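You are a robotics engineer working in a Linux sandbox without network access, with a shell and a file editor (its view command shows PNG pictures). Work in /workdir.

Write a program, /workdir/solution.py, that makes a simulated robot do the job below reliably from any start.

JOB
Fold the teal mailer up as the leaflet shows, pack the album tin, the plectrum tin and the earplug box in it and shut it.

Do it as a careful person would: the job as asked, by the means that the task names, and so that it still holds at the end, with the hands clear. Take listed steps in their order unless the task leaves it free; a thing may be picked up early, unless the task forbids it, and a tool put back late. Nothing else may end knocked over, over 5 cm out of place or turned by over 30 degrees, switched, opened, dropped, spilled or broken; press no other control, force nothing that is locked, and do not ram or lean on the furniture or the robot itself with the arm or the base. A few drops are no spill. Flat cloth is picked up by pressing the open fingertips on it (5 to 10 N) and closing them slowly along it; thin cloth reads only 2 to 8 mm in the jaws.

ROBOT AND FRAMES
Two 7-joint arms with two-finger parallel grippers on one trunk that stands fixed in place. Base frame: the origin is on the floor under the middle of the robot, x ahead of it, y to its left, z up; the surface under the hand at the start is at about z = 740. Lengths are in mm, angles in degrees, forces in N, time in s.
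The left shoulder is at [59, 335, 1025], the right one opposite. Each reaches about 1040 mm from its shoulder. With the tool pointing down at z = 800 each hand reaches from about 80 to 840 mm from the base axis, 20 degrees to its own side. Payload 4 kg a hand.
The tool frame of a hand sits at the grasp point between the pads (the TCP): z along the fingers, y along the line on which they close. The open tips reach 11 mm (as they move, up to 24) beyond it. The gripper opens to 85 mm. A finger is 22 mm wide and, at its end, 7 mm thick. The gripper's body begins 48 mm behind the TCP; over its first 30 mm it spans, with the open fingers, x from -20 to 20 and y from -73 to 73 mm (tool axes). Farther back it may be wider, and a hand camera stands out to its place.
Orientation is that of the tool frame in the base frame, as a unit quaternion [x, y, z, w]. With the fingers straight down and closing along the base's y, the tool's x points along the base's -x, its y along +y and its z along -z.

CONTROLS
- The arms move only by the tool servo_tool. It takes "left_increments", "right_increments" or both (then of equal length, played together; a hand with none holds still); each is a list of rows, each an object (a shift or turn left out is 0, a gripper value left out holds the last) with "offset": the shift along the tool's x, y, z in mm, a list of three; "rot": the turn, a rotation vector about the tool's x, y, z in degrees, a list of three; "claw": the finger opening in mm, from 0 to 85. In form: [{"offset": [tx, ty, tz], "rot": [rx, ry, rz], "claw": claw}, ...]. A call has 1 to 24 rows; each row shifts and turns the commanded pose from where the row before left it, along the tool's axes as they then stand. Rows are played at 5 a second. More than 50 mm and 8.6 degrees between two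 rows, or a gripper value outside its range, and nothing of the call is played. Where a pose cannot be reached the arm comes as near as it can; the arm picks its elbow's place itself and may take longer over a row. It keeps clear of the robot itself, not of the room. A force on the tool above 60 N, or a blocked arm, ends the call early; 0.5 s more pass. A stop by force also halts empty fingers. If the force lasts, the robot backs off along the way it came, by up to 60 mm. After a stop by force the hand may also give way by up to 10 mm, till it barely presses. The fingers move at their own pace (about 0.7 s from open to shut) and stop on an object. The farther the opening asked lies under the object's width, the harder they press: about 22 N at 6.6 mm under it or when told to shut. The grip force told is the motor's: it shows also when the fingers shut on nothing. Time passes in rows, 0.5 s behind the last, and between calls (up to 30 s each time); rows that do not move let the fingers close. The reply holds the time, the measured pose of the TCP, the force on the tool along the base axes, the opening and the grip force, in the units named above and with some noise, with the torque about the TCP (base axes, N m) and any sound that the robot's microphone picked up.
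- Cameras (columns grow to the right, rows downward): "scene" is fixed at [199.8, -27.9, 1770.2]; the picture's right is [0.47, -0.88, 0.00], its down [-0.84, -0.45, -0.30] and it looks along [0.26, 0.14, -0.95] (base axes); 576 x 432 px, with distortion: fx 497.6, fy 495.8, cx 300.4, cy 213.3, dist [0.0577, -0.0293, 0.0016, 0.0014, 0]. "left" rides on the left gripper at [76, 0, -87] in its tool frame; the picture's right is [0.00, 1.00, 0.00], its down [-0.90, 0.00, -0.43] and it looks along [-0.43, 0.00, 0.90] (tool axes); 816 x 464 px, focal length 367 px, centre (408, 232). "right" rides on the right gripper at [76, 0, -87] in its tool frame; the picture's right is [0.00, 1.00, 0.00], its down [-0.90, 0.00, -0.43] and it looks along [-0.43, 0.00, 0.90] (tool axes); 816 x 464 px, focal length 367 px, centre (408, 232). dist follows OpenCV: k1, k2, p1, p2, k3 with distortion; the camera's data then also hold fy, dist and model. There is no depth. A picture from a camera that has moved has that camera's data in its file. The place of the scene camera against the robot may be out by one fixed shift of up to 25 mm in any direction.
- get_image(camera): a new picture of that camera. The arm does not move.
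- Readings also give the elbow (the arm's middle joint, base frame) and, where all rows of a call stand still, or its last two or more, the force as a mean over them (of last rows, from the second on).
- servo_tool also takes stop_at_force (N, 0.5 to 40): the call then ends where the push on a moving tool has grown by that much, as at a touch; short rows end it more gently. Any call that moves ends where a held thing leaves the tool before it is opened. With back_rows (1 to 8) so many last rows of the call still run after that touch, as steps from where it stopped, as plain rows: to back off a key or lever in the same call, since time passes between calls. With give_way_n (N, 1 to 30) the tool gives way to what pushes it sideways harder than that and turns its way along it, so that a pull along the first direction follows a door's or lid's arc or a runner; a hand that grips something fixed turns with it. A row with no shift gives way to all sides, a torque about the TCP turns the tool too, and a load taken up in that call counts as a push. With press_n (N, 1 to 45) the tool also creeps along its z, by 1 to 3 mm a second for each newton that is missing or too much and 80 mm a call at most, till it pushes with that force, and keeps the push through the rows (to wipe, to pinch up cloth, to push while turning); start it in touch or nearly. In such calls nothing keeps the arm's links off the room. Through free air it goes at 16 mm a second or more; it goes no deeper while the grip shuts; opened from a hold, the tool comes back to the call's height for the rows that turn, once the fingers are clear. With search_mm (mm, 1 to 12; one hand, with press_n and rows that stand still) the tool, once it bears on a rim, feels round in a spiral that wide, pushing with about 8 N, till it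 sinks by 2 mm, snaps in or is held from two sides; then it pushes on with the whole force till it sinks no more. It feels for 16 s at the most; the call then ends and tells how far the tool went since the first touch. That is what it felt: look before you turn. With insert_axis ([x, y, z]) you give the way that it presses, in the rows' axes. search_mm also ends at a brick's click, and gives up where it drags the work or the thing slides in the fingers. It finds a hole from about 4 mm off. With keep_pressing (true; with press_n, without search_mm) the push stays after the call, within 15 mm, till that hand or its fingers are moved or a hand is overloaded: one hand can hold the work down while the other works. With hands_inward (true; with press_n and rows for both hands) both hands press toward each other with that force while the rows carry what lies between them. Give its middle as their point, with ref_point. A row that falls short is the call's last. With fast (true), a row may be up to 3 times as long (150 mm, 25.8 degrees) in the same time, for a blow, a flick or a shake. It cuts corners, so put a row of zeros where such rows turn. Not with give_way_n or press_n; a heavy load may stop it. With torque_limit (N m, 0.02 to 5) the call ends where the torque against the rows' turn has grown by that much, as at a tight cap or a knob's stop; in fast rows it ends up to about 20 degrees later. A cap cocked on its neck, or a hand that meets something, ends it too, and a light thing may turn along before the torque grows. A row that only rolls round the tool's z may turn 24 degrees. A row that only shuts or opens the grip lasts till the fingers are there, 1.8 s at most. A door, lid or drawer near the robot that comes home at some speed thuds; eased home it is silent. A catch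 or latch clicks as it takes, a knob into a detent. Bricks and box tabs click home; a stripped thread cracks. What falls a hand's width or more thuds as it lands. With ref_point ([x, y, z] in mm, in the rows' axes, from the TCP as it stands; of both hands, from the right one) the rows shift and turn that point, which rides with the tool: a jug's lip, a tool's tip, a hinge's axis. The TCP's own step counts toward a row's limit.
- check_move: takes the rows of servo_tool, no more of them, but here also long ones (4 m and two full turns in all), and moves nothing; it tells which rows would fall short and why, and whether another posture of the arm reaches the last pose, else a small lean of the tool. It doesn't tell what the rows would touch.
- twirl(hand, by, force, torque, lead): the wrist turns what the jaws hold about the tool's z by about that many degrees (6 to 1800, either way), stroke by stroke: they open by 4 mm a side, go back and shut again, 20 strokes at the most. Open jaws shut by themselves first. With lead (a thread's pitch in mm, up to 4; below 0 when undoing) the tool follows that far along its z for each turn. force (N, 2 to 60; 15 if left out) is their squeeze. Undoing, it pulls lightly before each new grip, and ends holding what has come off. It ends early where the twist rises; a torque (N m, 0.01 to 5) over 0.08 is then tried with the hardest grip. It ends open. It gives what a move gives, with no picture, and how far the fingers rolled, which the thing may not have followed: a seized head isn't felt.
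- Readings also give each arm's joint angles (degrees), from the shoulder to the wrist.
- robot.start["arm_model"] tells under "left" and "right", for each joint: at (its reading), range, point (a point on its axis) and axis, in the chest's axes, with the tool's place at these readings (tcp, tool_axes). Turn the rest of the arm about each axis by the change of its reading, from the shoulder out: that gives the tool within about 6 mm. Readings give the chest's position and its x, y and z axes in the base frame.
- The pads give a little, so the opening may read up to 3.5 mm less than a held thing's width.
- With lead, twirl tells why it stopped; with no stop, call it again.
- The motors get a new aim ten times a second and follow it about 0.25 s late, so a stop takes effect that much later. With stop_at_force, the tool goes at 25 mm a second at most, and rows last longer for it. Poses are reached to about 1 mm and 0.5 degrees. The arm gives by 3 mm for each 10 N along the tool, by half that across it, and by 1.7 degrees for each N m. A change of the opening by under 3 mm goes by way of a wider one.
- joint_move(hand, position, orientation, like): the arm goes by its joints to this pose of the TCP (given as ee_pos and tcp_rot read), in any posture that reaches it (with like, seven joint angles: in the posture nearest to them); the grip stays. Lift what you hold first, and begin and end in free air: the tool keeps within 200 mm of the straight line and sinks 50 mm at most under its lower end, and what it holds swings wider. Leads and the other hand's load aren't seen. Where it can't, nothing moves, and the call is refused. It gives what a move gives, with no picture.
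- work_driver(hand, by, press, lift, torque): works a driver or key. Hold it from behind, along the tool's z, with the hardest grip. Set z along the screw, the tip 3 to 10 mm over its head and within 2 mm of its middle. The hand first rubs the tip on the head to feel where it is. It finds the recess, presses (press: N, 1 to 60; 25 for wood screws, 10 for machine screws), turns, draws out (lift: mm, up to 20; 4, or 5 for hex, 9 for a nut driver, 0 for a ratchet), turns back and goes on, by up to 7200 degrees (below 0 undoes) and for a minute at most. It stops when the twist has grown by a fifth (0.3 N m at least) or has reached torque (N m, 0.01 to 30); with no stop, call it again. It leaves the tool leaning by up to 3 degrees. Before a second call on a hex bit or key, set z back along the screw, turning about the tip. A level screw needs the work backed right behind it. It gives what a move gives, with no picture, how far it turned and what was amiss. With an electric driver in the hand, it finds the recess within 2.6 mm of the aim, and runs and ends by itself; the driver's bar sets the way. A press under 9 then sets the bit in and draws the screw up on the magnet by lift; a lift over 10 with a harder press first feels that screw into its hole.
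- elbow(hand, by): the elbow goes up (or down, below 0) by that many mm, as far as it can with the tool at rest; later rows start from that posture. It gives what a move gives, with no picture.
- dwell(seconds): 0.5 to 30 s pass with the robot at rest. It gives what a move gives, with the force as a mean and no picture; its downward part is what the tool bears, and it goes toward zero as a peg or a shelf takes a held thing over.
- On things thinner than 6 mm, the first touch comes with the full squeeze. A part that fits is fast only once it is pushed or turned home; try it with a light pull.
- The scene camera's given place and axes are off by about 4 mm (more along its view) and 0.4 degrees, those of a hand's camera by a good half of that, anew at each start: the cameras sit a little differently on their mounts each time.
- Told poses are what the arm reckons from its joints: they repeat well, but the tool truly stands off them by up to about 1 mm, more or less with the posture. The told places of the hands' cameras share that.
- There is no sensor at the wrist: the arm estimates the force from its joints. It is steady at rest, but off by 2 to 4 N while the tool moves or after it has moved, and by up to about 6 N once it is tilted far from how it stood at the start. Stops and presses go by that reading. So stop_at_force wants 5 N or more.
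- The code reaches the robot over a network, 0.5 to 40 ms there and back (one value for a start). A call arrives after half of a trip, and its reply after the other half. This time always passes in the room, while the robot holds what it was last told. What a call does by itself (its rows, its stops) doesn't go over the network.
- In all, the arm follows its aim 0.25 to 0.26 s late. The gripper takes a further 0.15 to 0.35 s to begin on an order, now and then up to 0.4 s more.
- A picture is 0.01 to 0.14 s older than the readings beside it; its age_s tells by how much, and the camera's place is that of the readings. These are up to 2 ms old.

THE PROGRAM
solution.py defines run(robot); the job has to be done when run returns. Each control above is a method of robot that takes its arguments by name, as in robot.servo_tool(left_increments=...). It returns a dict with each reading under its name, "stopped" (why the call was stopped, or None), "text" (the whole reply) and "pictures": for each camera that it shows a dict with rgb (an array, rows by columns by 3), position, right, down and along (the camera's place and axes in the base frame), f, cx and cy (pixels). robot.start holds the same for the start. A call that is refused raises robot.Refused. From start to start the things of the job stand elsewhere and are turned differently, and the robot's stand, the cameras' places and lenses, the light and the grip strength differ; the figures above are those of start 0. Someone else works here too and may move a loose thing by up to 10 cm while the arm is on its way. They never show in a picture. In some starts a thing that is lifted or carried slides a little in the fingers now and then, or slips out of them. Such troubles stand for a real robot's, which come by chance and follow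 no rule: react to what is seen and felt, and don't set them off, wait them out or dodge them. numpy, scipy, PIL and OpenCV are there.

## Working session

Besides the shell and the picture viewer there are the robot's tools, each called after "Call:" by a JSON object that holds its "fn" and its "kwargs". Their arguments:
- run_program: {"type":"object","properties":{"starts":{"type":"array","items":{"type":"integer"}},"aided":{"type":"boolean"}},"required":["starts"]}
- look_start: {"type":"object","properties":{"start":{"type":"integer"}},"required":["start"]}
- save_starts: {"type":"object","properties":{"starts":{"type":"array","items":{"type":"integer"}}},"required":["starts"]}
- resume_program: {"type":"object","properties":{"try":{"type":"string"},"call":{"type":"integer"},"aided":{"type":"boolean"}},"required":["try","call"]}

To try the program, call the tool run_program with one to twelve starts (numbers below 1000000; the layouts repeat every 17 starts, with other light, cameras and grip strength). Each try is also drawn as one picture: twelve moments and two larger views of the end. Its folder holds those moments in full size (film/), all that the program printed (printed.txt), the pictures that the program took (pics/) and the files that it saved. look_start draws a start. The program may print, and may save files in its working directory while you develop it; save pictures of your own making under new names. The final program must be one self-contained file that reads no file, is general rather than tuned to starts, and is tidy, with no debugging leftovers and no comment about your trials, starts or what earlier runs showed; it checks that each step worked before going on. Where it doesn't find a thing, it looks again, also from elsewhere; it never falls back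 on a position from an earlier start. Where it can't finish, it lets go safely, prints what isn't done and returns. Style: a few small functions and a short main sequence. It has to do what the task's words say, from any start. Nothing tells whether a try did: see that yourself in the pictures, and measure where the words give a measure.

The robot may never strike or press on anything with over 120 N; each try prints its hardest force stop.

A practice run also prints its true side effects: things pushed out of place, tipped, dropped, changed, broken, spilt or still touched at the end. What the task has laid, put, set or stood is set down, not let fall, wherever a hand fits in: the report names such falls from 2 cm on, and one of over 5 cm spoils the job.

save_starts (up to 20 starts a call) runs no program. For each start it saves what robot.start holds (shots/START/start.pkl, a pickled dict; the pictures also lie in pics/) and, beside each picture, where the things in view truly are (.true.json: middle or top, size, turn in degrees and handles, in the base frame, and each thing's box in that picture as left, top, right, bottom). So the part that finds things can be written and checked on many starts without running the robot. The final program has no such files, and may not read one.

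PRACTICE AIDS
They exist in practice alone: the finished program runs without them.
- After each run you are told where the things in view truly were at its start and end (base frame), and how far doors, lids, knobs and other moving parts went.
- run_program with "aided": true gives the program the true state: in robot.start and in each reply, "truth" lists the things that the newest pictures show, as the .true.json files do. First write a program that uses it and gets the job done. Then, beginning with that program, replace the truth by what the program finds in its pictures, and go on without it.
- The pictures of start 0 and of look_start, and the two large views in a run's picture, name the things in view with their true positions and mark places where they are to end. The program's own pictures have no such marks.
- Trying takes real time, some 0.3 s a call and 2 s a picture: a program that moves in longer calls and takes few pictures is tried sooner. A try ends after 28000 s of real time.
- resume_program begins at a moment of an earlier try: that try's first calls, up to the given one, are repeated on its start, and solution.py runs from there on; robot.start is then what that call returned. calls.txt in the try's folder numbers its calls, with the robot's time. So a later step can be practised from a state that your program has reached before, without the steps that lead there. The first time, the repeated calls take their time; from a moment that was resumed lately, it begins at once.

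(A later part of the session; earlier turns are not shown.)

Call:
{"fn": "run_program", "kwargs": {"starts": [27,28,100,101,102,103,104,105,106,107,108,109], "aided": true}}

```text
start 27: the program ran to its end; ended at 803 s after 367 calls; force stops 0; side effects: none; picture: runs/046_start27/film.png
truly, at the start (base frame, mm): teal mailer middle [538.0, 18.0, 741.0], turned 97.0 degrees; album tin middle [347.0, 206.0, 748.0], turned -178.0 degrees; teal mailer inside top [534.0, 17.0, 743.0], turned 97.0 degrees; plectrum tin middle [685.0, 255.0, 748.0], turned -32.0 degrees; earplug box middle [366.0, -230.0, 748.0], turned 177.0 degrees; teal mailer left wall top middle [558.0, -139.0, 741.0], turned to 0.0 degrees (shut 90.0, open 0.0); teal mailer left inner wall middle [563.0, -177.0, 741.0], turned to 0.0 degrees (shut 90.0, open 0.0); teal mailer right inner wall middle [514.0, 212.0, 741.0], turned to 0.0 degrees (shut 90.0, open 0.0); teal mailer right wall top middle [518.0, 174.0, 741.0], turned to 0.0 degrees (shut 90.0, open 0.0); teal mailer left outer wall middle [553.0, -100.0, 741.0], turned to -0.0 degrees (shut 90.0, open 0.0); teal mailer left back ear middle [464.0, -96.0, 741.0], turned to 0.0 degrees (shut 90.0, open 0.0); teal mailer right outer wall middle [523.0, 136.0, 741.0], turned to -0.0 degrees (shut 90.0, open 0.0); teal mailer right back ear middle [438.0, 110.0, 741.0], turned to 0.0 degrees (shut 90.0, open 0.0); teal mailer left front ear middle [639.0, -74.0, 741.0], turned to -0.0 degrees (shut 90.0, open 0.0); teal mailer right front ear middle [613.0, 132.0, 741.0], turned to -0.0 degrees (shut 90.0, open 0.0); teal mailer left lid wing middle [375.0, -102.0, 741.0], turned to 0.0 degrees (shut 90.0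, open 0.0)
truly, at the end (base frame, mm): teal mailer middle [484.0, 0.0, 741.0], turned -90.0 degrees; album tin middle [487.0, -1.0, 751.0], turned 180.0 degrees; earplug box middle [488.0, -2.0, 783.0], turned 179.0 degrees; teal mailer right wall top middle [484.0, -80.0, 813.0], turned to 89.0 degrees (shut 90.0, open 0.0); teal mailer right outer wall middle [484.0, -84.0, 777.0], turned to 89.6 degrees (shut 90.0, open 0.0); teal mailer right inner wall middle [484.0, -76.0, 778.0], turned to 90.4 degrees (shut 90.0, open 0.0); teal mailer right front ear middle [454.0, -80.0, 776.0], turned to 89.5 degrees (shut 90.0, open 0.0); teal mailer right lid wing middle [486.0, -70.0, 784.0], turned to 93.8 degrees (shut 90.0, open 0.0); teal mailer left wall top middle [484.0, 80.0, 813.0], turned to 89.8 degrees (shut 90.0, open 0.0); teal mailer left lid wing middle [486.0, 71.0, 784.0], turned to 91.9 degrees (shut 90.0, open 0.0); teal mailer left outer wall middle [484.0, 83.0, 777.0], turned to 89.6 degrees (shut 90.0, open 0.0); teal mailer left inner wall middle [484.0, 76.0, 778.0], turned to 89.6 degrees (shut 90.0, open 0.0); teal mailer lid middle [485.0, 0.0, 810.0], turned to 91.3 degrees (shut 90.0, open 0.0); teal mailer back wall middle [538.0, 0.0, 777.0], turned to 91.0 degrees (shut 90.0, open 0.0); teal mailer tuck flap middle [433.0, 0.0, 776.0], turned to 88.3 degrees (shut 90.0, open 0.0); teal mailer front wall middle [430.0, 0.0, 777.0], turned to 89.2 degrees (shut 90.0, open 0.0)
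truly, parts that move: teal mailer left wall top turns from 90 (shut) to 0 (open) degrees: 0 at the start, -0.9 to 99 on the way, 89.8 at the end; teal mailer left inner wall turns from 90 (shut) to 0 (open) degrees: 0 at the start, 0 to 109.5 on the way, 89.6 at the end; teal mailer right inner wall turns from 90 (shut) to 0 (open) degrees: 0 at the start, 0 to 109.8 on the way, 90.4 at the end; teal mailer right wall top turns from 90 (shut) to 0 (open) degrees: 0 at the start, 0 to 95.6 on the way, 89 at the end; teal mailer left outer wall turns from 90 (shut) to 0 (open) degrees: -0 at the start, -2.8 to 90.3 on the way, 89.6 at the end; teal mailer left back ear turns from 90 (shut) to 0 (open) degrees: 0 at the start, -22.6 to 151.6 on the way, 89.5 at the end; teal mailer right outer wall turns from 90 (shut) to 0 (open) degrees: -0 at the start, -0 to 90.4 on the way, 89.6 at the end; teal mailer right back ear turns from 90 (shut) to 0 (open) degrees: 0 at the start, -22.6 to 150.6 on the way, 89.5 at the end
Could not shut the lid: the lid does not stay shut.
The mailer is folded, packed and shut.

start 28: the program ran to its end; ended at 691 s after 308 calls; force stops 0; side effects: none; picture: runs/046_start28/film.png
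truly, at the start (base frame, mm): teal mailer middle [379.0, 177.0, 741.0], turned -118.0 degrees; album tin middle [390.0, 452.0, 748.0], turned -56.0 degrees; teal mailer inside top [382.0, 175.0, 743.0], turned -118.0 degrees; plectrum tin middle [652.0, 350.0, 748.0], turned 98.0 degrees; earplug box middle [446.0, -239.0, 748.0], turned 86.0 degrees; teal mailer right back ear middle [407.0, 44.0, 741.0], turned to 0.0 degrees (shut 90.0, open 0.0); teal mailer right outer wall middle [322.0, 72.0, 741.0], turned to -0.0 degrees (shut 90.0, open 0.0); teal mailer right wall top middle [304.0, 38.0, 741.0], turned to 0.0 degrees (shut 90.0, open 0.0); teal mailer right inner wall middle [285.0, 5.0, 741.0], turned to 0.0 degrees (shut 90.0, open 0.0); teal mailer right lid wing middle [488.0, 6.0, 741.0], turned to 0.0 degrees (shut 90.0, open 0.0); teal mailer back wall middle [458.0, 134.0, 741.0], turned to -0.0 degrees (shut 90.0, open 0.0); teal mailer right front ear middle [252.0, 128.0, 741.0], turned to -0.0 degrees (shut 90.0, open 0.0); teal mailer lid middle [535.0, 93.0, 741.0], turned to -0.0 degrees (shut 90.0, open 0.0); teal mailer front wall middle [300.0, 219.0, 741.0], turned to 0.0 degrees (shut 90.0, open 0.0); orange t-shirt middle [502.0, 798.0, 766.0], its own corners (two of the hem, then the upper outer ends) [[457.0, 819.0, 742.0], [508.0, 785.0, 767.0], [413.0, 888.0, 742.0], [472.0, 715.0, 741.0]], the middle of its top edge [582.0, 896.0, 743.0], 20% lying open; teal mailer left inner wall middle [472.0, 349.0, 741.0], turned to 0.0 degrees (shut 90.0, open 0.0)
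truly, at the end (base frame, mm): teal mailer middle [482.0, 106.0, 741.0], turned -88.0 degrees; album tin middle [486.0, 105.0, 751.0], turned -179.0 degrees; earplug box middle [482.0, 105.0, 783.0], turned -179.0 degrees; teal mailer right wall top middle [484.0, 25.0, 813.0], turned to 89.2 degrees (shut 90.0, open 0.0); teal mailer right outer wall middle [484.0, 22.0, 777.0], turned to 89.6 degrees (shut 90.0, open 0.0); teal mailer right front ear middle [453.0, 25.0, 776.0], turned to 89.5 degrees (shut 90.0, open 0.0); teal mailer right inner wall middle [484.0, 29.0, 778.0], turned to 90.2 degrees (shut 90.0, open 0.0); teal mailer right lid wing middle [486.0, 35.0, 784.0], turned to 92.7 degrees (shut 90.0, open 0.0); teal mailer left wall top middle [479.0, 186.0, 812.0], turned to 92.5 degrees (shut 90.0, open 0.0); teal mailer left lid wing middle [482.0, 176.0, 784.0], turned to 92.6 degrees (shut 90.0, open 0.0); teal mailer left outer wall middle [479.0, 189.0, 777.0], turned to 89.6 degrees (shut 90.0, open 0.0); teal mailer left inner wall middle [479.0, 182.0, 777.0], turned to 86.9 degrees (shut 90.0, open 0.0); teal mailer lid middle [482.0, 106.0, 810.0], turned to 91.5 degrees (shut 90.0, open 0.0); key switch middle [487.0, -395.0, 754.0], turned -90.0 degrees; key switch middle [437.0, -395.0, 754.0], turned -90.0 degrees; teal mailer tuck flap middle [430.0, 104.0, 776.0], turned to 88.1 degrees (shut 90.0, open 0.0)
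truly, parts that move: teal mailer right back ear turns from 90 (shut) to 0 (open) degrees: 0 at the start, -30.4 to 155.3 on the way, 90 at the end; teal mailer right outer wall turns from 90 (shut) to 0 (open) degrees: -0 at the start, -0.4 to 90.4 on the way, 89.6 at the end; teal mailer right wall top turns from 90 (shut) to 0 (open) degrees: 0 at the start, -0.1 to 97.5 on the way, 89.2 at the end; teal mailer right inner wall turns from 90 (shut) to 0 (open) degrees: 0 at the start, -0.1 to 108.1 on the way, 90.2 at the end; teal mailer right lid wing turns from 90 (shut) to 0 (open) degrees: 0 at the start, -2.3 to 160.6 on the way, 92.7 at the end; teal mailer back wall turns from 90 (shut) to 0 (open) degrees: -0 at the start, -0 to 91 on the way, 91 at the end; teal mailer right front ear turns from 90 (shut) to 0 (open) degrees: -0 at the start, -34.4 to 146 on the way, 89.5 at the end; teal mailer lid turns from 90 (shut) to 0 (open) degrees: -0 at the start, -54.4 to 91.6 on the way, 91.5 at the end
The mailer is folded, packed and shut.

start 100: the program ran to its end; ended at 647 s after 291 calls; force stops 0; side effects: none; picture: runs/046_start100/film.png
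truly, at the start (base frame, mm): teal mailer middle [357.0, 23.0, 741.0], turned -118.0 degrees; album tin middle [610.0, 171.0, 748.0], turned -84.0 degrees; teal mailer inside top [361.0, 21.0, 743.0], turned -118.0 degrees; plectrum tin middle [311.0, 308.0, 748.0], turned 51.0 degrees; earplug box middle [395.0, -360.0, 748.0], turned 48.0 degrees; teal mailer left inner wall middle [450.0, 196.0, 741.0], turned to 0.0 degrees (shut 90.0, open 0.0); teal mailer left wall top middle [432.0, 162.0, 741.0], turned to 0.0 degrees (shut 90.0, open 0.0); teal mailer left outer wall middle [413.0, 128.0, 741.0], turned to -0.0 degrees (shut 90.0, open 0.0); teal mailer left front ear middle [329.0, 156.0, 741.0], turned to -0.0 degrees (shut 90.0, open 0.0); teal mailer right lid wing middle [467.0, -147.0, 741.0], turned to 0.0 degrees (shut 90.0, open 0.0); teal mailer left back ear middle [484.0, 73.0, 741.0], turned to 0.0 degrees (shut 90.0, open 0.0); teal mailer right back ear middle [386.0, -110.0, 741.0], turned to 0.0 degrees (shut 90.0, open 0.0); teal mailer lid middle [514.0, -60.0, 741.0], turned to -0.0 degrees (shut 90.0, open 0.0); teal mailer back wall middle [437.0, -19.0, 741.0], turned to -0.0 degrees (shut 90.0, open 0.0); teal mailer right outer wall middle [301.0, -82.0, 741.0], turned to -0.0 degrees (shut 90.0, open 0.0); teal mailer right wall top middle [283.0, -116.0, 741.0], turned to 0.0 degrees (shut 90.0, open 0.0)
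truly, at the end (base frame, mm): teal mailer middle [477.0, 6.0, 741.0], turned -92.0 degrees; album tin middle [478.0, 7.0, 751.0], turned 178.0 degrees; earplug box middle [482.0, 7.0, 783.0], turned 178.0 degrees; teal mailer right wall top middle [475.0, -74.0, 812.0], turned to 90.8 degrees (shut 90.0, open 0.0); teal mailer right outer wall middle [475.0, -77.0, 777.0], turned to 89.6 degrees (shut 90.0, open 0.0); teal mailer right inner wall middle [475.0, -70.0, 777.0], turned to 88.6 degrees (shut 90.0, open 0.0); teal mailer right front ear middle [442.0, -73.0, 777.0], turned to 89.4 degrees (shut 90.0, open 0.0); teal mailer right lid wing middle [479.0, -64.0, 784.0], turned to 93.5 degrees (shut 90.0, open 0.0); teal mailer left wall top middle [480.0, 86.0, 813.0], turned to 85.1 degrees (shut 90.0, open 0.0); teal mailer left lid wing middle [483.0, 76.0, 784.0], turned to 94.2 degrees (shut 90.0, open 0.0); teal mailer left outer wall middle [480.0, 90.0, 777.0], turned to 89.6 degrees (shut 90.0, open 0.0); teal mailer left inner wall middle [480.0, 83.0, 778.0], turned to 94.3 degrees (shut 90.0, open 0.0); teal mailer left front ear middle [447.0, 87.0, 777.0], turned to 89.5 degrees (shut 90.0, open 0.0); teal mailer lid middle [479.0, 6.0, 810.0], turned to 92.7 degrees (shut 90.0, open 0.0); teal mailer back wall middle [532.0, 5.0, 777.0], turned to 89.8 degrees (shut 90.0, open 0.0); teal mailer tuck flap middle [427.0, 8.0, 776.0], turned to 86.8 degrees (shut 90.0, open 0.0)
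truly, parts that move: teal mailer left inner wall turns from 90 (shut) to 0 (open) degrees: 0 at the start, 0 to 109.4 on the way, 94.3 at the end; teal mailer left wall top turns from 90 (shut) to 0 (open) degrees: 0 at the start, -1 to 97.6 on the way, 85.1 at the end; teal mailer left outer wall turns from 90 (shut) to 0 (open) degrees: -0 at the start, -0.9 to 90.1 on the way, 89.6 at the end; teal mailer left front ear turns from 90 (shut) to 0 (open) degrees: -0 at the start, -31.2 to 147.5 on the way, 89.5 at the end; teal mailer right lid wing turns from 90 (shut) to 0 (open) degrees: 0 at the start, -1.8 to 161.4 on the way, 93.5 at the end; teal mailer left back ear turns from 90 (shut) to 0 (open) degrees: 0 at the start, -28.1 to 150 on the way, 89.5 at the end; teal mailer right back ear turns from 90 (shut) to 0 (open) degrees: 0 at the start, -28.1 to 152.1 on the way, 89.5 at the end; teal mailer lid turns from 90 (shut) to 0 (open) degrees: -0 at the start, -53.9 to 92.8 on the way, 92.7 at the end
The mailer is folded, packed and shut.

start 101: the program ran to its end; ended at 683 s after 312 calls; force stops 0; side effects: none; picture: runs/046_start101/film.png
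truly, at the start (base frame, mm): teal mailer middle [573.0, -48.0, 741.0], turned -132.0 degrees; album tin middle [450.0, 226.0, 748.0], turned -22.0 degrees; teal mailer inside top [576.0, -51.0, 743.0], turned -132.0 degrees; plectrum tin middle [824.0, 259.0, 748.0], turned -117.0 degrees; earplug box middle [600.0, -357.0, 748.0], turned 41.0 degrees; teal mailer right back ear middle [568.0, -184.0, 741.0], turned to 0.0 degrees (shut 90.0, open 0.0); teal mailer right inner wall middle [441.0, -193.0, 741.0], turned to 0.0 degrees (shut 90.0, open 0.0); teal mailer right wall top middle [467.0, -165.0, 741.0], turned to 0.0 degrees (shut 90.0, open 0.0); teal mailer right lid wing middle [637.0, -240.0, 741.0], turned to 0.0 degrees (shut 90.0, open 0.0); teal mailer right outer wall middle [493.0, -136.0, 741.0], turned to -0.0 degrees (shut 90.0, open 0.0); teal mailer back wall middle [639.0, -109.0, 741.0], turned to -0.0 degrees (shut 90.0, open 0.0); teal mailer lid middle [704.0, -168.0, 741.0], turned to -0.0 degrees (shut 90.0, open 0.0); teal mailer right front ear middle [438.0, -66.0, 741.0], turned to -0.0 degrees (shut 90.0, open 0.0); key switch middle [537.0, -545.0, 754.0], turned -90.0 degrees; teal mailer left front ear middle [578.0, 88.0, 741.0], turned to -0.0 degrees (shut 90.0, open 0.0); teal mailer tuck flap middle [766.0, -225.0, 741.0], turned to -0.0 degrees (shut 90.0, open 0.0)
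truly, at the end (base frame, mm): teal mailer middle [534.0, 1.0, 741.0], turned -87.0 degrees; album tin middle [539.0, 2.0, 751.0], turned 4.0 degrees; earplug box middle [539.0, 1.0, 783.0], turned -177.0 degrees; teal mailer right wall top middle [539.0, -79.0, 813.0], turned to 87.5 degrees (shut 90.0, open 0.0); teal mailer right outer wall middle [539.0, -82.0, 777.0], turned to 89.6 degrees (shut 90.0, open 0.0); teal mailer right front ear middle [508.0, -81.0, 776.0], turned to 89.5 degrees (shut 90.0, open 0.0); teal mailer right inner wall middle [538.0, -75.0, 778.0], turned to 91.9 degrees (shut 90.0, open 0.0); teal mailer right lid wing middle [540.0, -70.0, 784.0], turned to 92.2 degrees (shut 90.0, open 0.0); teal mailer left wall top middle [529.0, 81.0, 813.0], turned to 84.2 degrees (shut 90.0, open 0.0); teal mailer left lid wing middle [532.0, 71.0, 784.0], turned to 93.9 degrees (shut 90.0, open 0.0); teal mailer left outer wall middle [529.0, 84.0, 777.0], turned to 89.6 degrees (shut 90.0, open 0.0); teal mailer left inner wall middle [530.0, 77.0, 778.0], turned to 95.2 degrees (shut 90.0, open 0.0); teal mailer lid middle [534.0, 1.0, 810.0], turned to 91.3 degrees (shut 90.0, open 0.0); teal mailer tuck flap middle [483.0, -2.0, 776.0], turned to 88.3 degrees (shut 90.0, open 0.0); teal mailer front wall middle [480.0, -2.0, 777.0], turned to 89.2 degrees (shut 90.0, open 0.0); teal mailer back wall middle [587.0, 4.0, 777.0], turned to 91.1 degrees (shut 90.0, open 0.0)
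truly, parts that move: teal mailer right back ear turns from 90 (shut) to 0 (open) degrees: 0 at the start, -39.6 to 154.4 on the way, 89.5 at the end; teal mailer right inner wall turns from 90 (shut) to 0 (open) degrees: 0 at the start, 0 to 108.1 on the way, 91.9 at the end; teal mailer right wall top turns from 90 (shut) to 0 (open) degrees: 0 at the start, 0 to 95.3 on the way, 87.5 at the end; teal mailer right lid wing turns from 90 (shut) to 0 (open) degrees: 0 at the start, -2 to 160.3 on the way, 92.2 at the end; teal mailer right outer wall turns from 90 (shut) to 0 (open) degrees: -0 at the start, -0.6 to 90.3 on the way, 89.6 at the end; teal mailer back wall turns from 90 (shut) to 0 (open) degrees: -0 at the start, -0 to 91.1 on the way, 91.1 at the end; teal mailer lid turns from 90 (shut) to 0 (open) degrees: -0 at the start, -57.1 to 91.5 on the way, 91.3 at the end; teal mailer right front ear turns from 90 (shut) to 0 (open) degrees: -0 at the start, -27.8 to 145.5 on the way, 89.5 at the end
The mailer is folded, packed and shut.

start 102: the program ran to its end; ended at 673 s after 303 calls; force stops 0; side effects: none; picture: runs/046_start102/film.png
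truly, at the start (base frame, mm): teal mailer middle [502.0, -71.0, 741.0], turned -40.0 degrees; album tin middle [371.0, 342.0, 748.0], turned -149.0 degrees; teal mailer inside top [505.0, -68.0, 743.0], turned -40.0 degrees; plectrum tin middle [530.0, 225.0, 748.0], turned 132.0 degrees; earplug box middle [585.0, -318.0, 748.0], turned -102.0 degrees; teal mailer right front ear middle [525.0, -205.0, 741.0], turned to -0.0 degrees (shut 90.0, open 0.0); teal mailer right outer wall middle [593.0, -148.0, 741.0], turned to -0.0 degrees (shut 90.0, open 0.0); teal mailer front wall middle [445.0, -139.0, 741.0], turned to 0.0 degrees (shut 90.0, open 0.0); teal mailer right wall top middle [623.0, -173.0, 741.0], turned to 0.0 degrees (shut 90.0, open 0.0); teal mailer right inner wall middle [652.0, -198.0, 741.0], turned to 0.0 degrees (shut 90.0, open 0.0); teal mailer right back ear middle [638.0, -71.0, 741.0], turned to 0.0 degrees (shut 90.0, open 0.0); teal mailer left lid wing middle [541.0, 128.0, 741.0], turned to 0.0 degrees (shut 90.0, open 0.0); teal mailer back wall middle [560.0, -3.0, 741.0], turned to -0.0 degrees (shut 90.0, open 0.0); teal mailer left front ear middle [366.0, -71.0, 741.0], turned to -0.0 degrees (shut 90.0, open 0.0); teal mailer left back ear middle [480.0, 63.0, 741.0], turned to 0.0 degrees (shut 90.0, open 0.0); teal mailer left outer wall middle [411.0, 6.0, 741.0], turned to -0.0 degrees (shut 90.0, open 0.0)
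truly, at the end (base frame, mm): teal mailer middle [490.0, 0.0, 741.0], turned -89.0 degrees; album tin middle [495.0, -1.0, 751.0], turned -179.0 degrees; earplug box middle [493.0, -1.0, 783.0], turned 0.0 degrees; teal mailer right wall top middle [492.0, -80.0, 813.0], turned to 83.5 degrees (shut 90.0, open 0.0); teal mailer right outer wall middle [492.0, -84.0, 777.0], turned to 89.6 degrees (shut 90.0, open 0.0); teal mailer right inner wall middle [492.0, -76.0, 778.0], turned to 95.8 degrees (shut 90.0, open 0.0); teal mailer right front ear middle [461.0, -81.0, 776.0], turned to 89.5 degrees (shut 90.0, open 0.0); teal mailer left wall top middle [489.0, 80.0, 813.0], turned to 88.3 degrees (shut 90.0, open 0.0); teal mailer right lid wing middle [493.0, -71.0, 784.0], turned to 92.4 degrees (shut 90.0, open 0.0); teal mailer left lid wing middle [491.0, 70.0, 784.0], turned to 93.4 degrees (shut 90.0, open 0.0); teal mailer left outer wall middle [489.0, 83.0, 777.0], turned to 89.6 degrees (shut 90.0, open 0.0); teal mailer left inner wall middle [489.0, 76.0, 778.0], turned to 91.1 degrees (shut 90.0, open 0.0); teal mailer lid middle [490.0, 0.0, 810.0], turned to 91.4 degrees (shut 90.0, open 0.0); key switch middle [487.0, -495.0, 754.0], turned -90.0 degrees; key switch middle [437.0, -495.0, 754.0], turned -90.0 degrees; teal mailer back wall middle [543.0, 1.0, 777.0], turned to 91.1 degrees (shut 90.0, open 0.0)
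truly, parts that move: teal mailer right front ear turns from 90 (shut) to 0 (open) degrees: -0 at the start, -32.5 to 142.4 on the way, 89.5 at the end; teal mailer right outer wall turns from 90 (shut) to 0 (open) degrees: -0 at the start, -0.3 to 90.3 on the way, 89.6 at the end; teal mailer front wall turns from 90 (shut) to 0 (open) degrees: 0 at the start, 0 to 150 on the way, 89.2 at the end; teal mailer right wall top turns from 90 (shut) to 0 (open) degrees: 0 at the start, -0.1 to 92.7 on the way, 83.5 at the end; teal mailer right inner wall turns from 90 (shut) to 0 (open) degrees: 0 at the start, 0 to 106.5 on the way, 95.8 at the end; teal mailer right back ear turns from 90 (shut) to 0 (open) degrees: 0 at the start, -39 to 155.6 on the way, 89.5 at the end; teal mailer left lid wing turns from 90 (shut) to 0 (open) degrees: 0 at the start, 0 to 161.3 on the way, 93.4 at the end; teal mailer back wall turns from 90 (shut) to 0 (open) degrees: -0 at the start, -0 to 91.1 on the way, 91.1 at the end
The mailer is folded, packed and shut.

start 103: the program ran to its end; ended at 667 s after 301 calls; force stops 0; side effects: none; picture: runs/046_start103/film.png
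truly, at the start (base frame, mm): teal mailer middle [429.0, -82.0, 741.0], turned -85.0 degrees; album tin middle [444.0, 276.0, 748.0], turned -146.0 degrees; teal mailer inside top [433.0, -81.0, 743.0], turned -85.0 degrees; plectrum tin middle [640.0, 144.0, 748.0], turned -165.0 degrees; earplug box middle [663.0, -289.0, 748.0], turned 156.0 degrees; teal mailer right inner wall middle [446.0, -277.0, 741.0], turned to 0.0 degrees (shut 90.0, open 0.0); teal mailer right wall top middle [443.0, -239.0, 741.0], turned to 0.0 degrees (shut 90.0, open 0.0); teal mailer right outer wall middle [440.0, -200.0, 741.0], turned to -0.0 degrees (shut 90.0, open 0.0); teal mailer right back ear middle [526.0, -178.0, 741.0], turned to 0.0 degrees (shut 90.0, open 0.0); teal mailer left inner wall middle [413.0, 114.0, 741.0], turned to 0.0 degrees (shut 90.0, open 0.0); teal mailer left wall top middle [416.0, 76.0, 741.0], turned to 0.0 degrees (shut 90.0, open 0.0); teal mailer right front ear middle [351.0, -193.0, 741.0], turned to -0.0 degrees (shut 90.0, open 0.0); teal mailer left back ear middle [508.0, 29.0, 741.0], turned to 0.0 degrees (shut 90.0, open 0.0); teal mailer right lid wing middle [614.0, -165.0, 741.0], turned to 0.0 degrees (shut 90.0, open 0.0); teal mailer left outer wall middle [419.0, 37.0, 741.0], turned to -0.0 degrees (shut 90.0, open 0.0); teal mailer left lid wing middle [597.0, 31.0, 741.0], turned to 0.0 degrees (shut 90.0, open 0.0)
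truly, at the end (base frame, mm): teal mailer middle [492.0, 2.0, 741.0], turned -88.0 degrees; album tin middle [503.0, 4.0, 751.0], turned -178.0 degrees; earplug box middle [497.0, 3.0, 783.0], turned -179.0 degrees; teal mailer right wall top middle [495.0, -78.0, 813.0], turned to 88.8 degrees (shut 90.0, open 0.0); teal mailer right outer wall middle [495.0, -81.0, 777.0], turned to 89.6 degrees (shut 90.0, open 0.0); teal mailer right front ear middle [465.0, -79.0, 776.0], turned to 89.5 degrees (shut 90.0, open 0.0); teal mailer right inner wall middle [495.0, -74.0, 778.0], turned to 90.6 degrees (shut 90.0, open 0.0); teal mailer left wall top middle [489.0, 82.0, 813.0], turned to 86.7 degrees (shut 90.0, open 0.0); teal mailer right lid wing middle [496.0, -68.0, 784.0], turned to 92.9 degrees (shut 90.0, open 0.0); teal mailer left lid wing middle [491.0, 73.0, 784.0], turned to 92.4 degrees (shut 90.0, open 0.0); teal mailer left outer wall middle [489.0, 86.0, 777.0], turned to 89.6 degrees (shut 90.0, open 0.0); teal mailer left inner wall middle [489.0, 79.0, 778.0], turned to 92.7 degrees (shut 90.0, open 0.0); teal mailer lid middle [492.0, 2.0, 810.0], turned to 91.3 degrees (shut 90.0, open 0.0); teal mailer back wall middle [545.0, 4.0, 777.0], turned to 91.1 degrees (shut 90.0, open 0.0); teal mailer tuck flap middle [441.0, 0.0, 776.0], turned to 88.3 degrees (shut 90.0, open 0.0); teal mailer front wall middle [438.0, 0.0, 777.0], turned to 89.2 degrees (shut 90.0, open 0.0)
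truly, parts that move: teal mailer right inner wall turns from 90 (shut) to 0 (open) degrees: 0 at the start, -0.1 to 109.9 on the way, 90.6 at the end; teal mailer right wall top turns from 90 (shut) to 0 (open) degrees: 0 at the start, -0.1 to 94.5 on the way, 88.8 at the end; teal mailer right outer wall turns from 90 (shut) to 0 (open) degrees: -0 at the start, -0 to 90.4 on the way, 89.6 at the end; teal mailer right back ear turns from 90 (shut) to 0 (open) degrees: 0 at the start, -39.4 to 154.9 on the way, 89.5 at the end; teal mailer left inner wall turns from 90 (shut) to 0 (open) degrees: 0 at the start, 0 to 108.3 on the way, 92.7 at the end; teal mailer left wall top turns from 90 (shut) to 0 (open) degrees: 0 at the start, -0.9 to 99.2 on the way, 86.7 at the end; teal mailer right front ear turns from 90 (shut) to 0 (open) degrees: -0 at the start, -34.3 to 143.6 on the way, 89.5 at the end; teal mailer left back ear turns from 90 (shut) to 0 (open) degrees: 0 at the start, -39.4 to 150.9 on the way, 89.5 at the end
The mailer is folded, packed and shut.

start 104: the program ran to its end; ended at 686 s after 302 calls; force stops 0; side effects: none; picture: runs/046_start104/film.png
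truly, at the start (base frame, mm): teal mailer middle [406.0, 10.0, 741.0], turned -111.0 degrees; album tin middle [388.0, 336.0, 748.0], turned -154.0 degrees; teal mailer inside top [409.0, 9.0, 743.0], turned -111.0 degrees; plectrum tin middle [542.0, 280.0, 748.0], turned -9.0 degrees; earplug box middle [522.0, -356.0, 748.0], turned -160.0 degrees; teal mailer left inner wall middle [476.0, 193.0, 741.0], turned to 0.0 degrees (shut 90.0, open 0.0); teal mailer left wall top middle [462.0, 158.0, 741.0], turned to 0.0 degrees (shut 90.0, open 0.0); teal mailer left outer wall middle [448.0, 121.0, 741.0], turned to -0.0 degrees (shut 90.0, open 0.0); teal mailer right back ear middle [450.0, -118.0, 741.0], turned to 0.0 degrees (shut 90.0, open 0.0); teal mailer right wall top middle [349.0, -137.0, 741.0], turned to 0.0 degrees (shut 90.0, open 0.0); teal mailer right outer wall middle [363.0, -101.0, 741.0], turned to -0.0 degrees (shut 90.0, open 0.0); teal mailer left back ear middle [525.0, 76.0, 741.0], turned to 0.0 degrees (shut 90.0, open 0.0); teal mailer right inner wall middle [335.0, -172.0, 741.0], turned to 0.0 degrees (shut 90.0, open 0.0); teal mailer right lid wing middle [535.0, -145.0, 741.0], turned to 0.0 degrees (shut 90.0, open 0.0); teal mailer left front ear middle [361.0, 139.0, 741.0], turned to -0.0 degrees (shut 90.0, open 0.0); teal mailer back wall middle [489.0, -22.0, 741.0], turned to -0.0 degrees (shut 90.0, open 0.0)
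truly, at the end (base frame, mm): teal mailer middle [482.0, 4.0, 741.0], turned -91.0 degrees; album tin middle [485.0, 4.0, 751.0], turned 180.0 degrees; earplug box middle [486.0, 5.0, 783.0], turned 179.0 degrees; teal mailer right wall top middle [482.0, -77.0, 812.0], turned to 90.8 degrees (shut 90.0, open 0.0); teal mailer right outer wall middle [482.0, -80.0, 777.0], turned to 89.6 degrees (shut 90.0, open 0.0); teal mailer right back ear middle [514.0, -77.0, 777.0], turned to 89.4 degrees (shut 90.0, open 0.0); teal mailer right front ear middle [449.0, -76.0, 777.0], turned to 89.4 degrees (shut 90.0, open 0.0); teal mailer left wall top middle [483.0, 84.0, 813.0], turned to 89.2 degrees (shut 90.0, open 0.0); teal mailer right inner wall middle [482.0, -73.0, 777.0], turned to 88.7 degrees (shut 90.0, open 0.0); teal mailer right lid wing middle [489.0, -67.0, 784.0], turned to 94.0 degrees (shut 90.0, open 0.0); teal mailer left lid wing middle [491.0, 74.0, 784.0], turned to 93.6 degrees (shut 90.0, open 0.0); teal mailer left outer wall middle [483.0, 87.0, 777.0], turned to 89.6 degrees (shut 90.0, open 0.0); teal mailer left inner wall middle [483.0, 80.0, 778.0], turned to 90.3 degrees (shut 90.0, open 0.0); teal mailer left back ear middle [515.0, 83.0, 777.0], turned to 89.5 degrees (shut 90.0, open 0.0); teal mailer left front ear middle [451.0, 84.0, 777.0], turned to 89.4 degrees (shut 90.0, open 0.0); teal mailer lid middle [488.0, 4.0, 810.0], turned to 95.8 degrees (shut 90.0, open 0.0)
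truly, parts that move: teal mailer left inner wall turns from 90 (shut) to 0 (open) degrees: 0 at the start, 0 to 108.8 on the way, 90.3 at the end; teal mailer left wall top turns from 90 (shut) to 0 (open) degrees: 0 at the start, -1 to 98.4 on the way, 89.2 at the end; teal mailer left outer wall turns from 90 (shut) to 0 (open) degrees: -0 at the start, -0.8 to 90.3 on the way, 89.6 at the end; teal mailer right back ear turns from 90 (shut) to 0 (open) degrees: 0 at the start, -31.5 to 152.4 on the way, 89.4 at the end; teal mailer right wall top turns from 90 (shut) to 0 (open) degrees: 0 at the start, -0.1 to 97.9 on the way, 90.8 at the end; teal mailer right outer wall turns from 90 (shut) to 0 (open) degrees: -0 at the start, -0 to 90.4 on the way, 89.6 at the end; teal mailer left back ear turns from 90 (shut) to 0 (open) degrees: 0 at the start, -31.5 to 153.5 on the way, 89.5 at the end; teal mailer right inner wall turns from 90 (shut) to 0 (open) degrees: 0 at the start, -0.1 to 108.5 on the way, 88.7 at the end
Could not shut the lid: the lid does not stay shut.
The mailer is folded, packed and shut.

start 105: the program ran to its end; ended at 663 s after 291 calls; force stops 0; side effects: none; picture: runs/046_start105/film.png
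truly, at the start (base frame, mm): teal mailer middle [430.0, 30.0, 741.0], turned -63.0 degrees; album tin middle [358.0, 331.0, 748.0], turned -90.0 degrees; teal mailer inside top [434.0, 32.0, 743.0], turned -63.0 degrees; plectrum tin middle [478.0, 287.0, 748.0], turned 80.0 degrees; earplug box middle [456.0, -297.0, 748.0], turned -91.0 degrees; teal mailer left lid wing middle [542.0, 198.0, 741.0], turned to 0.0 degrees (shut 90.0, open 0.0); teal mailer right front ear middle [400.0, -103.0, 741.0], turned to -0.0 degrees (shut 90.0, open 0.0); teal mailer right outer wall middle [485.0, -76.0, 741.0], turned to -0.0 degrees (shut 90.0, open 0.0); teal mailer right wall top middle [503.0, -110.0, 741.0], turned to 0.0 degrees (shut 90.0, open 0.0); teal mailer right inner wall middle [520.0, -144.0, 741.0], turned to 0.0 degrees (shut 90.0, open 0.0); teal mailer left back ear middle [461.0, 163.0, 741.0], turned to 0.0 degrees (shut 90.0, open 0.0); teal mailer front wall middle [351.0, -11.0, 741.0], turned to 0.0 degrees (shut 90.0, open 0.0); teal mailer right back ear middle [556.0, -22.0, 741.0], turned to 0.0 degrees (shut 90.0, open 0.0); teal mailer left inner wall middle [340.0, 204.0, 741.0], turned to 0.0 degrees (shut 90.0, open 0.0); teal mailer tuck flap middle [663.0, 150.0, 741.0], turned to -0.0 degrees (shut 90.0, open 0.0); teal mailer back wall middle [510.0, 71.0, 741.0], turned to -0.0 degrees (shut 90.0, open 0.0)
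truly, at the end (base frame, mm): teal mailer middle [480.0, 5.0, 741.0], turned -91.0 degrees; album tin middle [483.0, 5.0, 751.0], turned 177.0 degrees; earplug box middle [484.0, 4.0, 783.0], turned -2.0 degrees; teal mailer right wall top middle [478.0, -75.0, 813.0], turned to 87.3 degrees (shut 90.0, open 0.0); teal mailer right outer wall middle [478.0, -78.0, 777.0], turned to 89.6 degrees (shut 90.0, open 0.0); teal mailer right inner wall middle [478.0, -71.0, 778.0], turned to 92.1 degrees (shut 90.0, open 0.0); teal mailer left wall top middle [482.0, 85.0, 813.0], turned to 89.2 degrees (shut 90.0, open 0.0); teal mailer right front ear middle [445.0, -74.0, 777.0], turned to 89.4 degrees (shut 90.0, open 0.0); teal mailer right lid wing middle [481.0, -66.0, 784.0], turned to 92.9 degrees (shut 90.0, open 0.0); teal mailer left lid wing middle [485.0, 76.0, 784.0], turned to 92.0 degrees (shut 90.0, open 0.0); teal mailer left outer wall middle [482.0, 89.0, 777.0], turned to 89.6 degrees (shut 90.0, open 0.0); teal mailer left inner wall middle [482.0, 81.0, 778.0], turned to 90.2 degrees (shut 90.0, open 0.0); teal mailer left front ear middle [449.0, 86.0, 777.0], turned to 89.5 degrees (shut 90.0, open 0.0); teal mailer lid middle [482.0, 5.0, 810.0], turned to 92.5 degrees (shut 90.0, open 0.0); key switch middle [437.0, -495.0, 754.0], turned -90.0 degrees; key switch middle [387.0, -495.0, 754.0], turned -90.0 degrees
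truly, parts that move: teal mailer left lid wing turns from 90 (shut) to 0 (open) degrees: 0 at the start, 0 to 159.6 on the way, 92 at the end; teal mailer right front ear turns from 90 (shut) to 0 (open) degrees: -0 at the start, -38.4 to 145.4 on the way, 89.4 at the end; teal mailer right outer wall turns from 90 (shut) to 0 (open) degrees: -0 at the start, -0.1 to 90.3 on the way, 89.6 at the end; teal mailer right wall top turns from 90 (shut) to 0 (open) degrees: 0 at the start, -0.1 to 97.8 on the way, 87.3 at the end; teal mailer right inner wall turns from 90 (shut) to 0 (open) degrees: 0 at the start, 0 to 109.8 on the way, 92.1 at the end; teal mailer left back ear turns from 90 (shut) to 0 (open) degrees: 0 at the start, -30.1 to 151.8 on the way, 89.5 at the end; teal mailer front wall turns from 90 (shut) to 0 (open) degrees: 0 at the start, 0 to 151.4 on the way, 85.6 at the end; teal mailer right back ear turns from 90 (shut) to 0 (open) degrees: 0 at the start, -30.1 to 151.9 on the way, 89.5 at the end
The mailer is folded, packed and shut.

start 106: the program ran to its end; ended at 666 s after 301 calls; force stops 0; side effects: none; picture: runs/046_start106/film.png
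truly, at the start (base frame, mm): teal mailer middle [527.0, -48.0, 741.0], turned -81.0 degrees; album tin middle [505.0, 252.0, 748.0], turned -147.0 degrees; teal mailer inside top [531.0, -48.0, 743.0], turned -81.0 degrees; plectrum tin middle [605.0, 206.0, 748.0], turned 96.0 degrees; earplug box middle [572.0, -366.0, 748.0], turned -163.0 degrees; teal mailer left inner wall middle [495.0, 145.0, 741.0], turned to 0.0 degrees (shut 90.0, open 0.0); teal mailer left wall top middle [501.0, 108.0, 741.0], turned to 0.0 degrees (shut 90.0, open 0.0); teal mailer left outer wall middle [507.0, 69.0, 741.0], turned to -0.0 degrees (shut 90.0, open 0.0); teal mailer right inner wall middle [559.0, -242.0, 741.0], turned to 0.0 degrees (shut 90.0, open 0.0); teal mailer left back ear middle [597.0, 69.0, 741.0], turned to 0.0 degrees (shut 90.0, open 0.0); teal mailer right wall top middle [552.0, -204.0, 741.0], turned to 0.0 degrees (shut 90.0, open 0.0); teal mailer right front ear middle [457.0, -165.0, 741.0], turned to -0.0 degrees (shut 90.0, open 0.0); teal mailer left front ear middle [423.0, 40.0, 741.0], turned to -0.0 degrees (shut 90.0, open 0.0); teal mailer right outer wall middle [546.0, -166.0, 741.0], turned to -0.0 degrees (shut 90.0, open 0.0); teal mailer left lid wing middle [685.0, 78.0, 741.0], turned to 0.0 degrees (shut 90.0, open 0.0); teal mailer right back ear middle [631.0, -136.0, 741.0], turned to 0.0 degrees (shut 90.0, open 0.0)
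truly, at the end (base frame, mm): teal mailer middle [542.0, 4.0, 741.0], turned -90.0 degrees; album tin middle [544.0, 2.0, 751.0], turned -180.0 degrees; earplug box middle [546.0, 3.0, 783.0], turned -179.0 degrees; teal mailer right wall top middle [543.0, -76.0, 813.0], turned to 89.9 degrees (shut 90.0, open 0.0); teal mailer right outer wall middle [543.0, -80.0, 777.0], turned to 89.6 degrees (shut 90.0, open 0.0); teal mailer right front ear middle [512.0, -76.0, 776.0], turned to 89.5 degrees (shut 90.0, open 0.0); teal mailer right inner wall middle [543.0, -72.0, 778.0], turned to 89.5 degrees (shut 90.0, open 0.0); teal mailer right lid wing middle [544.0, -67.0, 784.0], turned to 92.7 degrees (shut 90.0, open 0.0); teal mailer left wall top middle [541.0, 84.0, 813.0], turned to 87.4 degrees (shut 90.0, open 0.0); teal mailer left lid wing middle [543.0, 75.0, 784.0], turned to 92.4 degrees (shut 90.0, open 0.0); teal mailer left outer wall middle [541.0, 87.0, 777.0], turned to 89.6 degrees (shut 90.0, open 0.0); teal mailer left inner wall middle [541.0, 80.0, 778.0], turned to 92.0 degrees (shut 90.0, open 0.0); teal mailer lid middle [542.0, 4.0, 810.0], turned to 91.3 degrees (shut 90.0, open 0.0); teal mailer tuck flap middle [491.0, 4.0, 776.0], turned to 88.4 degrees (shut 90.0, open 0.0); teal mailer back wall middle [595.0, 4.0, 777.0], turned to 91.1 degrees (shut 90.0, open 0.0); teal mailer front wall middle [488.0, 4.0, 777.0], turned to 89.2 degrees (shut 90.0, open 0.0)
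truly, parts that move: teal mailer left inner wall turns from 90 (shut) to 0 (open) degrees: 0 at the start, 0 to 109.3 on the way, 92 at the end; teal mailer left wall top turns from 90 (shut) to 0 (open) degrees: 0 at the start, -0.9 to 99.2 on the way, 87.4 at the end; teal mailer left outer wall turns from 90 (shut) to 0 (open) degrees: -0 at the start, -1 to 90.3 on the way, 89.6 at the end; teal mailer right inner wall turns from 90 (shut) to 0 (open) degrees: 0 at the start, 0 to 108.7 on the way, 89.5 at the end; teal mailer left back ear turns from 90 (shut) to 0 (open) degrees: 0 at the start, -29.4 to 157.9 on the way, 89.5 at the end; teal mailer right wall top turns from 90 (shut) to 0 (open) degrees: 0 at the start, -0.1 to 94.1 on the way, 89.9 at the end; teal mailer right front ear turns from 90 (shut) to 0 (open) degrees: -0 at the start, -26.7 to 145.1 on the way, 89.5 at the end; teal mailer left front ear turns from 90 (shut) to 0 (open) degrees: -0 at the start, -26.7 to 147.5 on the way, 89.5 at the end
The mailer is folded, packed and shut.

start 107: the program ran to its end; ended at 816 s after 370 calls; force stops 0; side effects: none; picture: runs/046_start107/film.png
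truly, at the start (base frame, mm): teal mailer middle [606.0, 44.0, 741.0], turned 84.0 degrees; album tin middle [472.0, 372.0, 748.0], turned -73.0 degrees; teal mailer inside top [602.0, 45.0, 743.0], turned 84.0 degrees; plectrum tin middle [631.0, 377.0, 748.0], turned 129.0 degrees; earplug box middle [405.0, -175.0, 748.0], turned -42.0 degrees; teal mailer left lid wing middle [421.0, -36.0, 741.0], turned to 0.0 degrees (shut 90.0, open 0.0); teal mailer left back ear middle [509.0, -51.0, 741.0], turned to 0.0 degrees (shut 90.0, open 0.0); teal mailer lid middle [430.0, 62.0, 741.0], turned to -0.0 degrees (shut 90.0, open 0.0); teal mailer back wall middle [517.0, 53.0, 741.0], turned to -0.0 degrees (shut 90.0, open 0.0); teal mailer left outer wall middle [595.0, -74.0, 741.0], turned to -0.0 degrees (shut 90.0, open 0.0); teal mailer right inner wall middle [625.0, 240.0, 741.0], turned to 0.0 degrees (shut 90.0, open 0.0); teal mailer left wall top middle [591.0, -113.0, 741.0], turned to 0.0 degrees (shut 90.0, open 0.0); teal mailer left inner wall middle [587.0, -151.0, 741.0], turned to 0.0 degrees (shut 90.0, open 0.0); teal mailer tuck flap middle [346.0, 70.0, 741.0], turned to -0.0 degrees (shut 90.0, open 0.0); teal mailer right wall top middle [622.0, 202.0, 741.0], turned to 0.0 degrees (shut 90.0, open 0.0); teal mailer right lid wing middle [440.0, 159.0, 741.0], turned to 0.0 degrees (shut 90.0, open 0.0)
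truly, at the end (base frame, mm): teal mailer middle [476.0, 94.0, 741.0], turned -89.0 degrees; album tin middle [481.0, 94.0, 751.0], turned -179.0 degrees; plectrum tin middle [477.0, 93.0, 767.0], turned 1.0 degrees; earplug box middle [474.0, 91.0, 783.0], turned 1.0 degrees; teal mailer right wall top middle [477.0, 14.0, 813.0], turned to 82.2 degrees (shut 90.0, open 0.0); teal mailer right outer wall middle [477.0, 10.0, 777.0], turned to 89.7 degrees (shut 90.0, open 0.0); teal mailer left wall top middle [475.0, 174.0, 813.0], turned to 88.0 degrees (shut 90.0, open 0.0); teal mailer right front ear middle [447.0, 13.0, 776.0], turned to 89.5 degrees (shut 90.0, open 0.0); teal mailer right inner wall middle [477.0, 17.0, 778.0], turned to 97.1 degrees (shut 90.0, open 0.0); teal mailer right lid wing middle [479.0, 22.0, 784.0], turned to 90.5 degrees (shut 90.0, open 0.0); teal mailer left lid wing middle [477.0, 164.0, 784.0], turned to 93.1 degrees (shut 90.0, open 0.0); teal mailer left outer wall middle [475.0, 177.0, 777.0], turned to 89.6 degrees (shut 90.0, open 0.0); teal mailer left inner wall middle [475.0, 170.0, 778.0], turned to 91.4 degrees (shut 90.0, open 0.0); teal mailer lid middle [476.0, 94.0, 810.0], turned to 91.4 degrees (shut 90.0, open 0.0); teal mailer back wall middle [529.0, 94.0, 777.0], turned to 91.1 degrees (shut 90.0, open 0.0); teal mailer tuck flap middle [425.0, 93.0, 776.0], turned to 88.2 degrees (shut 90.0, open 0.0)
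truly, parts that move: teal mailer left lid wing turns from 90 (shut) to 0 (open) degrees: 0 at the start, 0 to 160.9 on the way, 93.1 at the end; teal mailer left back ear turns from 90 (shut) to 0 (open) degrees: 0 at the start, -27.8 to 153 on the way, 89.5 at the end; teal mailer lid turns from 90 (shut) to 0 (open) degrees: -0 at the start, -53.1 to 91.5 on the way, 91.4 at the end; teal mailer back wall turns from 90 (shut) to 0 (open) degrees: -0 at the start, -0 to 91.1 on the way, 91.1 at the end; teal mailer left outer wall turns from 90 (shut) to 0 (open) degrees: -0 at the start, -1.4 to 90.3 on the way, 89.6 at the end; teal mailer right inner wall turns from 90 (shut) to 0 (open) degrees: 0 at the start, -0.1 to 109.3 on the way, 97.1 at the end; teal mailer left wall top turns from 90 (shut) to 0 (open) degrees: 0 at the start, -0.9 to 99 on the way, 88 at the end; teal mailer left inner wall turns from 90 (shut) to 0 (open) degrees: 0 at the start, 0 to 109.5 on the way, 91.4 at the end
Could not fold the back wall up: the album tin cannot be picked up.
The mailer is folded, packed and shut.

start 108: the program ran to its end; ended at 705 s after 329 calls; force stops 0; side effects: none; picture: runs/046_start108/film.png
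truly, at the start (base frame, mm): teal mailer middle [388.0, -44.0, 741.0], turned -117.0 degrees; album tin middle [336.0, 299.0, 748.0], turned -7.0 degrees; teal mailer inside top [392.0, -46.0, 743.0], turned -117.0 degrees; plectrum tin middle [597.0, 161.0, 748.0], turned -158.0 degrees; earplug box middle [419.0, -300.0, 748.0], turned -172.0 degrees; teal mailer right lid wing middle [502.0, -212.0, 741.0], turned to 0.0 degrees (shut 90.0, open 0.0); teal mailer right back ear middle [420.0, -177.0, 741.0], turned to 0.0 degrees (shut 90.0, open 0.0); teal mailer lid middle [547.0, -124.0, 741.0], turned to -0.0 degrees (shut 90.0, open 0.0); teal mailer tuck flap middle [622.0, -162.0, 741.0], turned to -0.0 degrees (shut 90.0, open 0.0); teal mailer back wall middle [468.0, -85.0, 741.0], turned to -0.0 degrees (shut 90.0, open 0.0); teal mailer left inner wall middle [477.0, 131.0, 741.0], turned to 0.0 degrees (shut 90.0, open 0.0); teal mailer right outer wall middle [335.0, -150.0, 741.0], turned to -0.0 degrees (shut 90.0, open 0.0); teal mailer right wall top middle [317.0, -185.0, 741.0], turned to 0.0 degrees (shut 90.0, open 0.0); teal mailer left wall top middle [460.0, 97.0, 741.0], turned to 0.0 degrees (shut 90.0, open 0.0); teal mailer right inner wall middle [300.0, -219.0, 741.0], turned to 0.0 degrees (shut 90.0, open 0.0); teal mailer left outer wall middle [442.0, 62.0, 741.0], turned to -0.0 degrees (shut 90.0, open 0.0)
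truly, at the end (base frame, mm): teal mailer middle [481.0, -1.0, 741.0], turned -90.0 degrees; album tin middle [484.0, -1.0, 751.0], turned 0.0 degrees; earplug box middle [484.0, -4.0, 783.0], turned -179.0 degrees; teal mailer right wall top middle [481.0, -81.0, 813.0], turned to 83.7 degrees (shut 90.0, open 0.0); teal mailer right outer wall middle [481.0, -85.0, 777.0], turned to 89.6 degrees (shut 90.0, open 0.0); teal mailer right inner wall middle [481.0, -78.0, 778.0], turned to 95.7 degrees (shut 90.0, open 0.0); teal mailer right front ear middle [451.0, -82.0, 776.0], turned to 89.5 degrees (shut 90.0, open 0.0); teal mailer left wall top middle [480.0, 79.0, 813.0], turned to 83.8 degrees (shut 90.0, open 0.0); teal mailer right lid wing middle [483.0, -72.0, 784.0], turned to 93.2 degrees (shut 90.0, open 0.0); teal mailer left lid wing middle [482.0, 70.0, 784.0], turned to 92.7 degrees (shut 90.0, open 0.0); teal mailer left outer wall middle [480.0, 82.0, 777.0], turned to 89.6 degrees (shut 90.0, open 0.0); teal mailer left inner wall middle [480.0, 75.0, 778.0], turned to 95.6 degrees (shut 90.0, open 0.0); teal mailer lid middle [481.0, -1.0, 810.0], turned to 91.4 degrees (shut 90.0, open 0.0); key switch middle [437.0, -495.0, 754.0], turned -90.0 degrees; key switch middle [387.0, -495.0, 754.0], turned -90.0 degrees; teal mailer back wall middle [534.0, -1.0, 777.0], turned to 91.1 degrees (shut 90.0, open 0.0)
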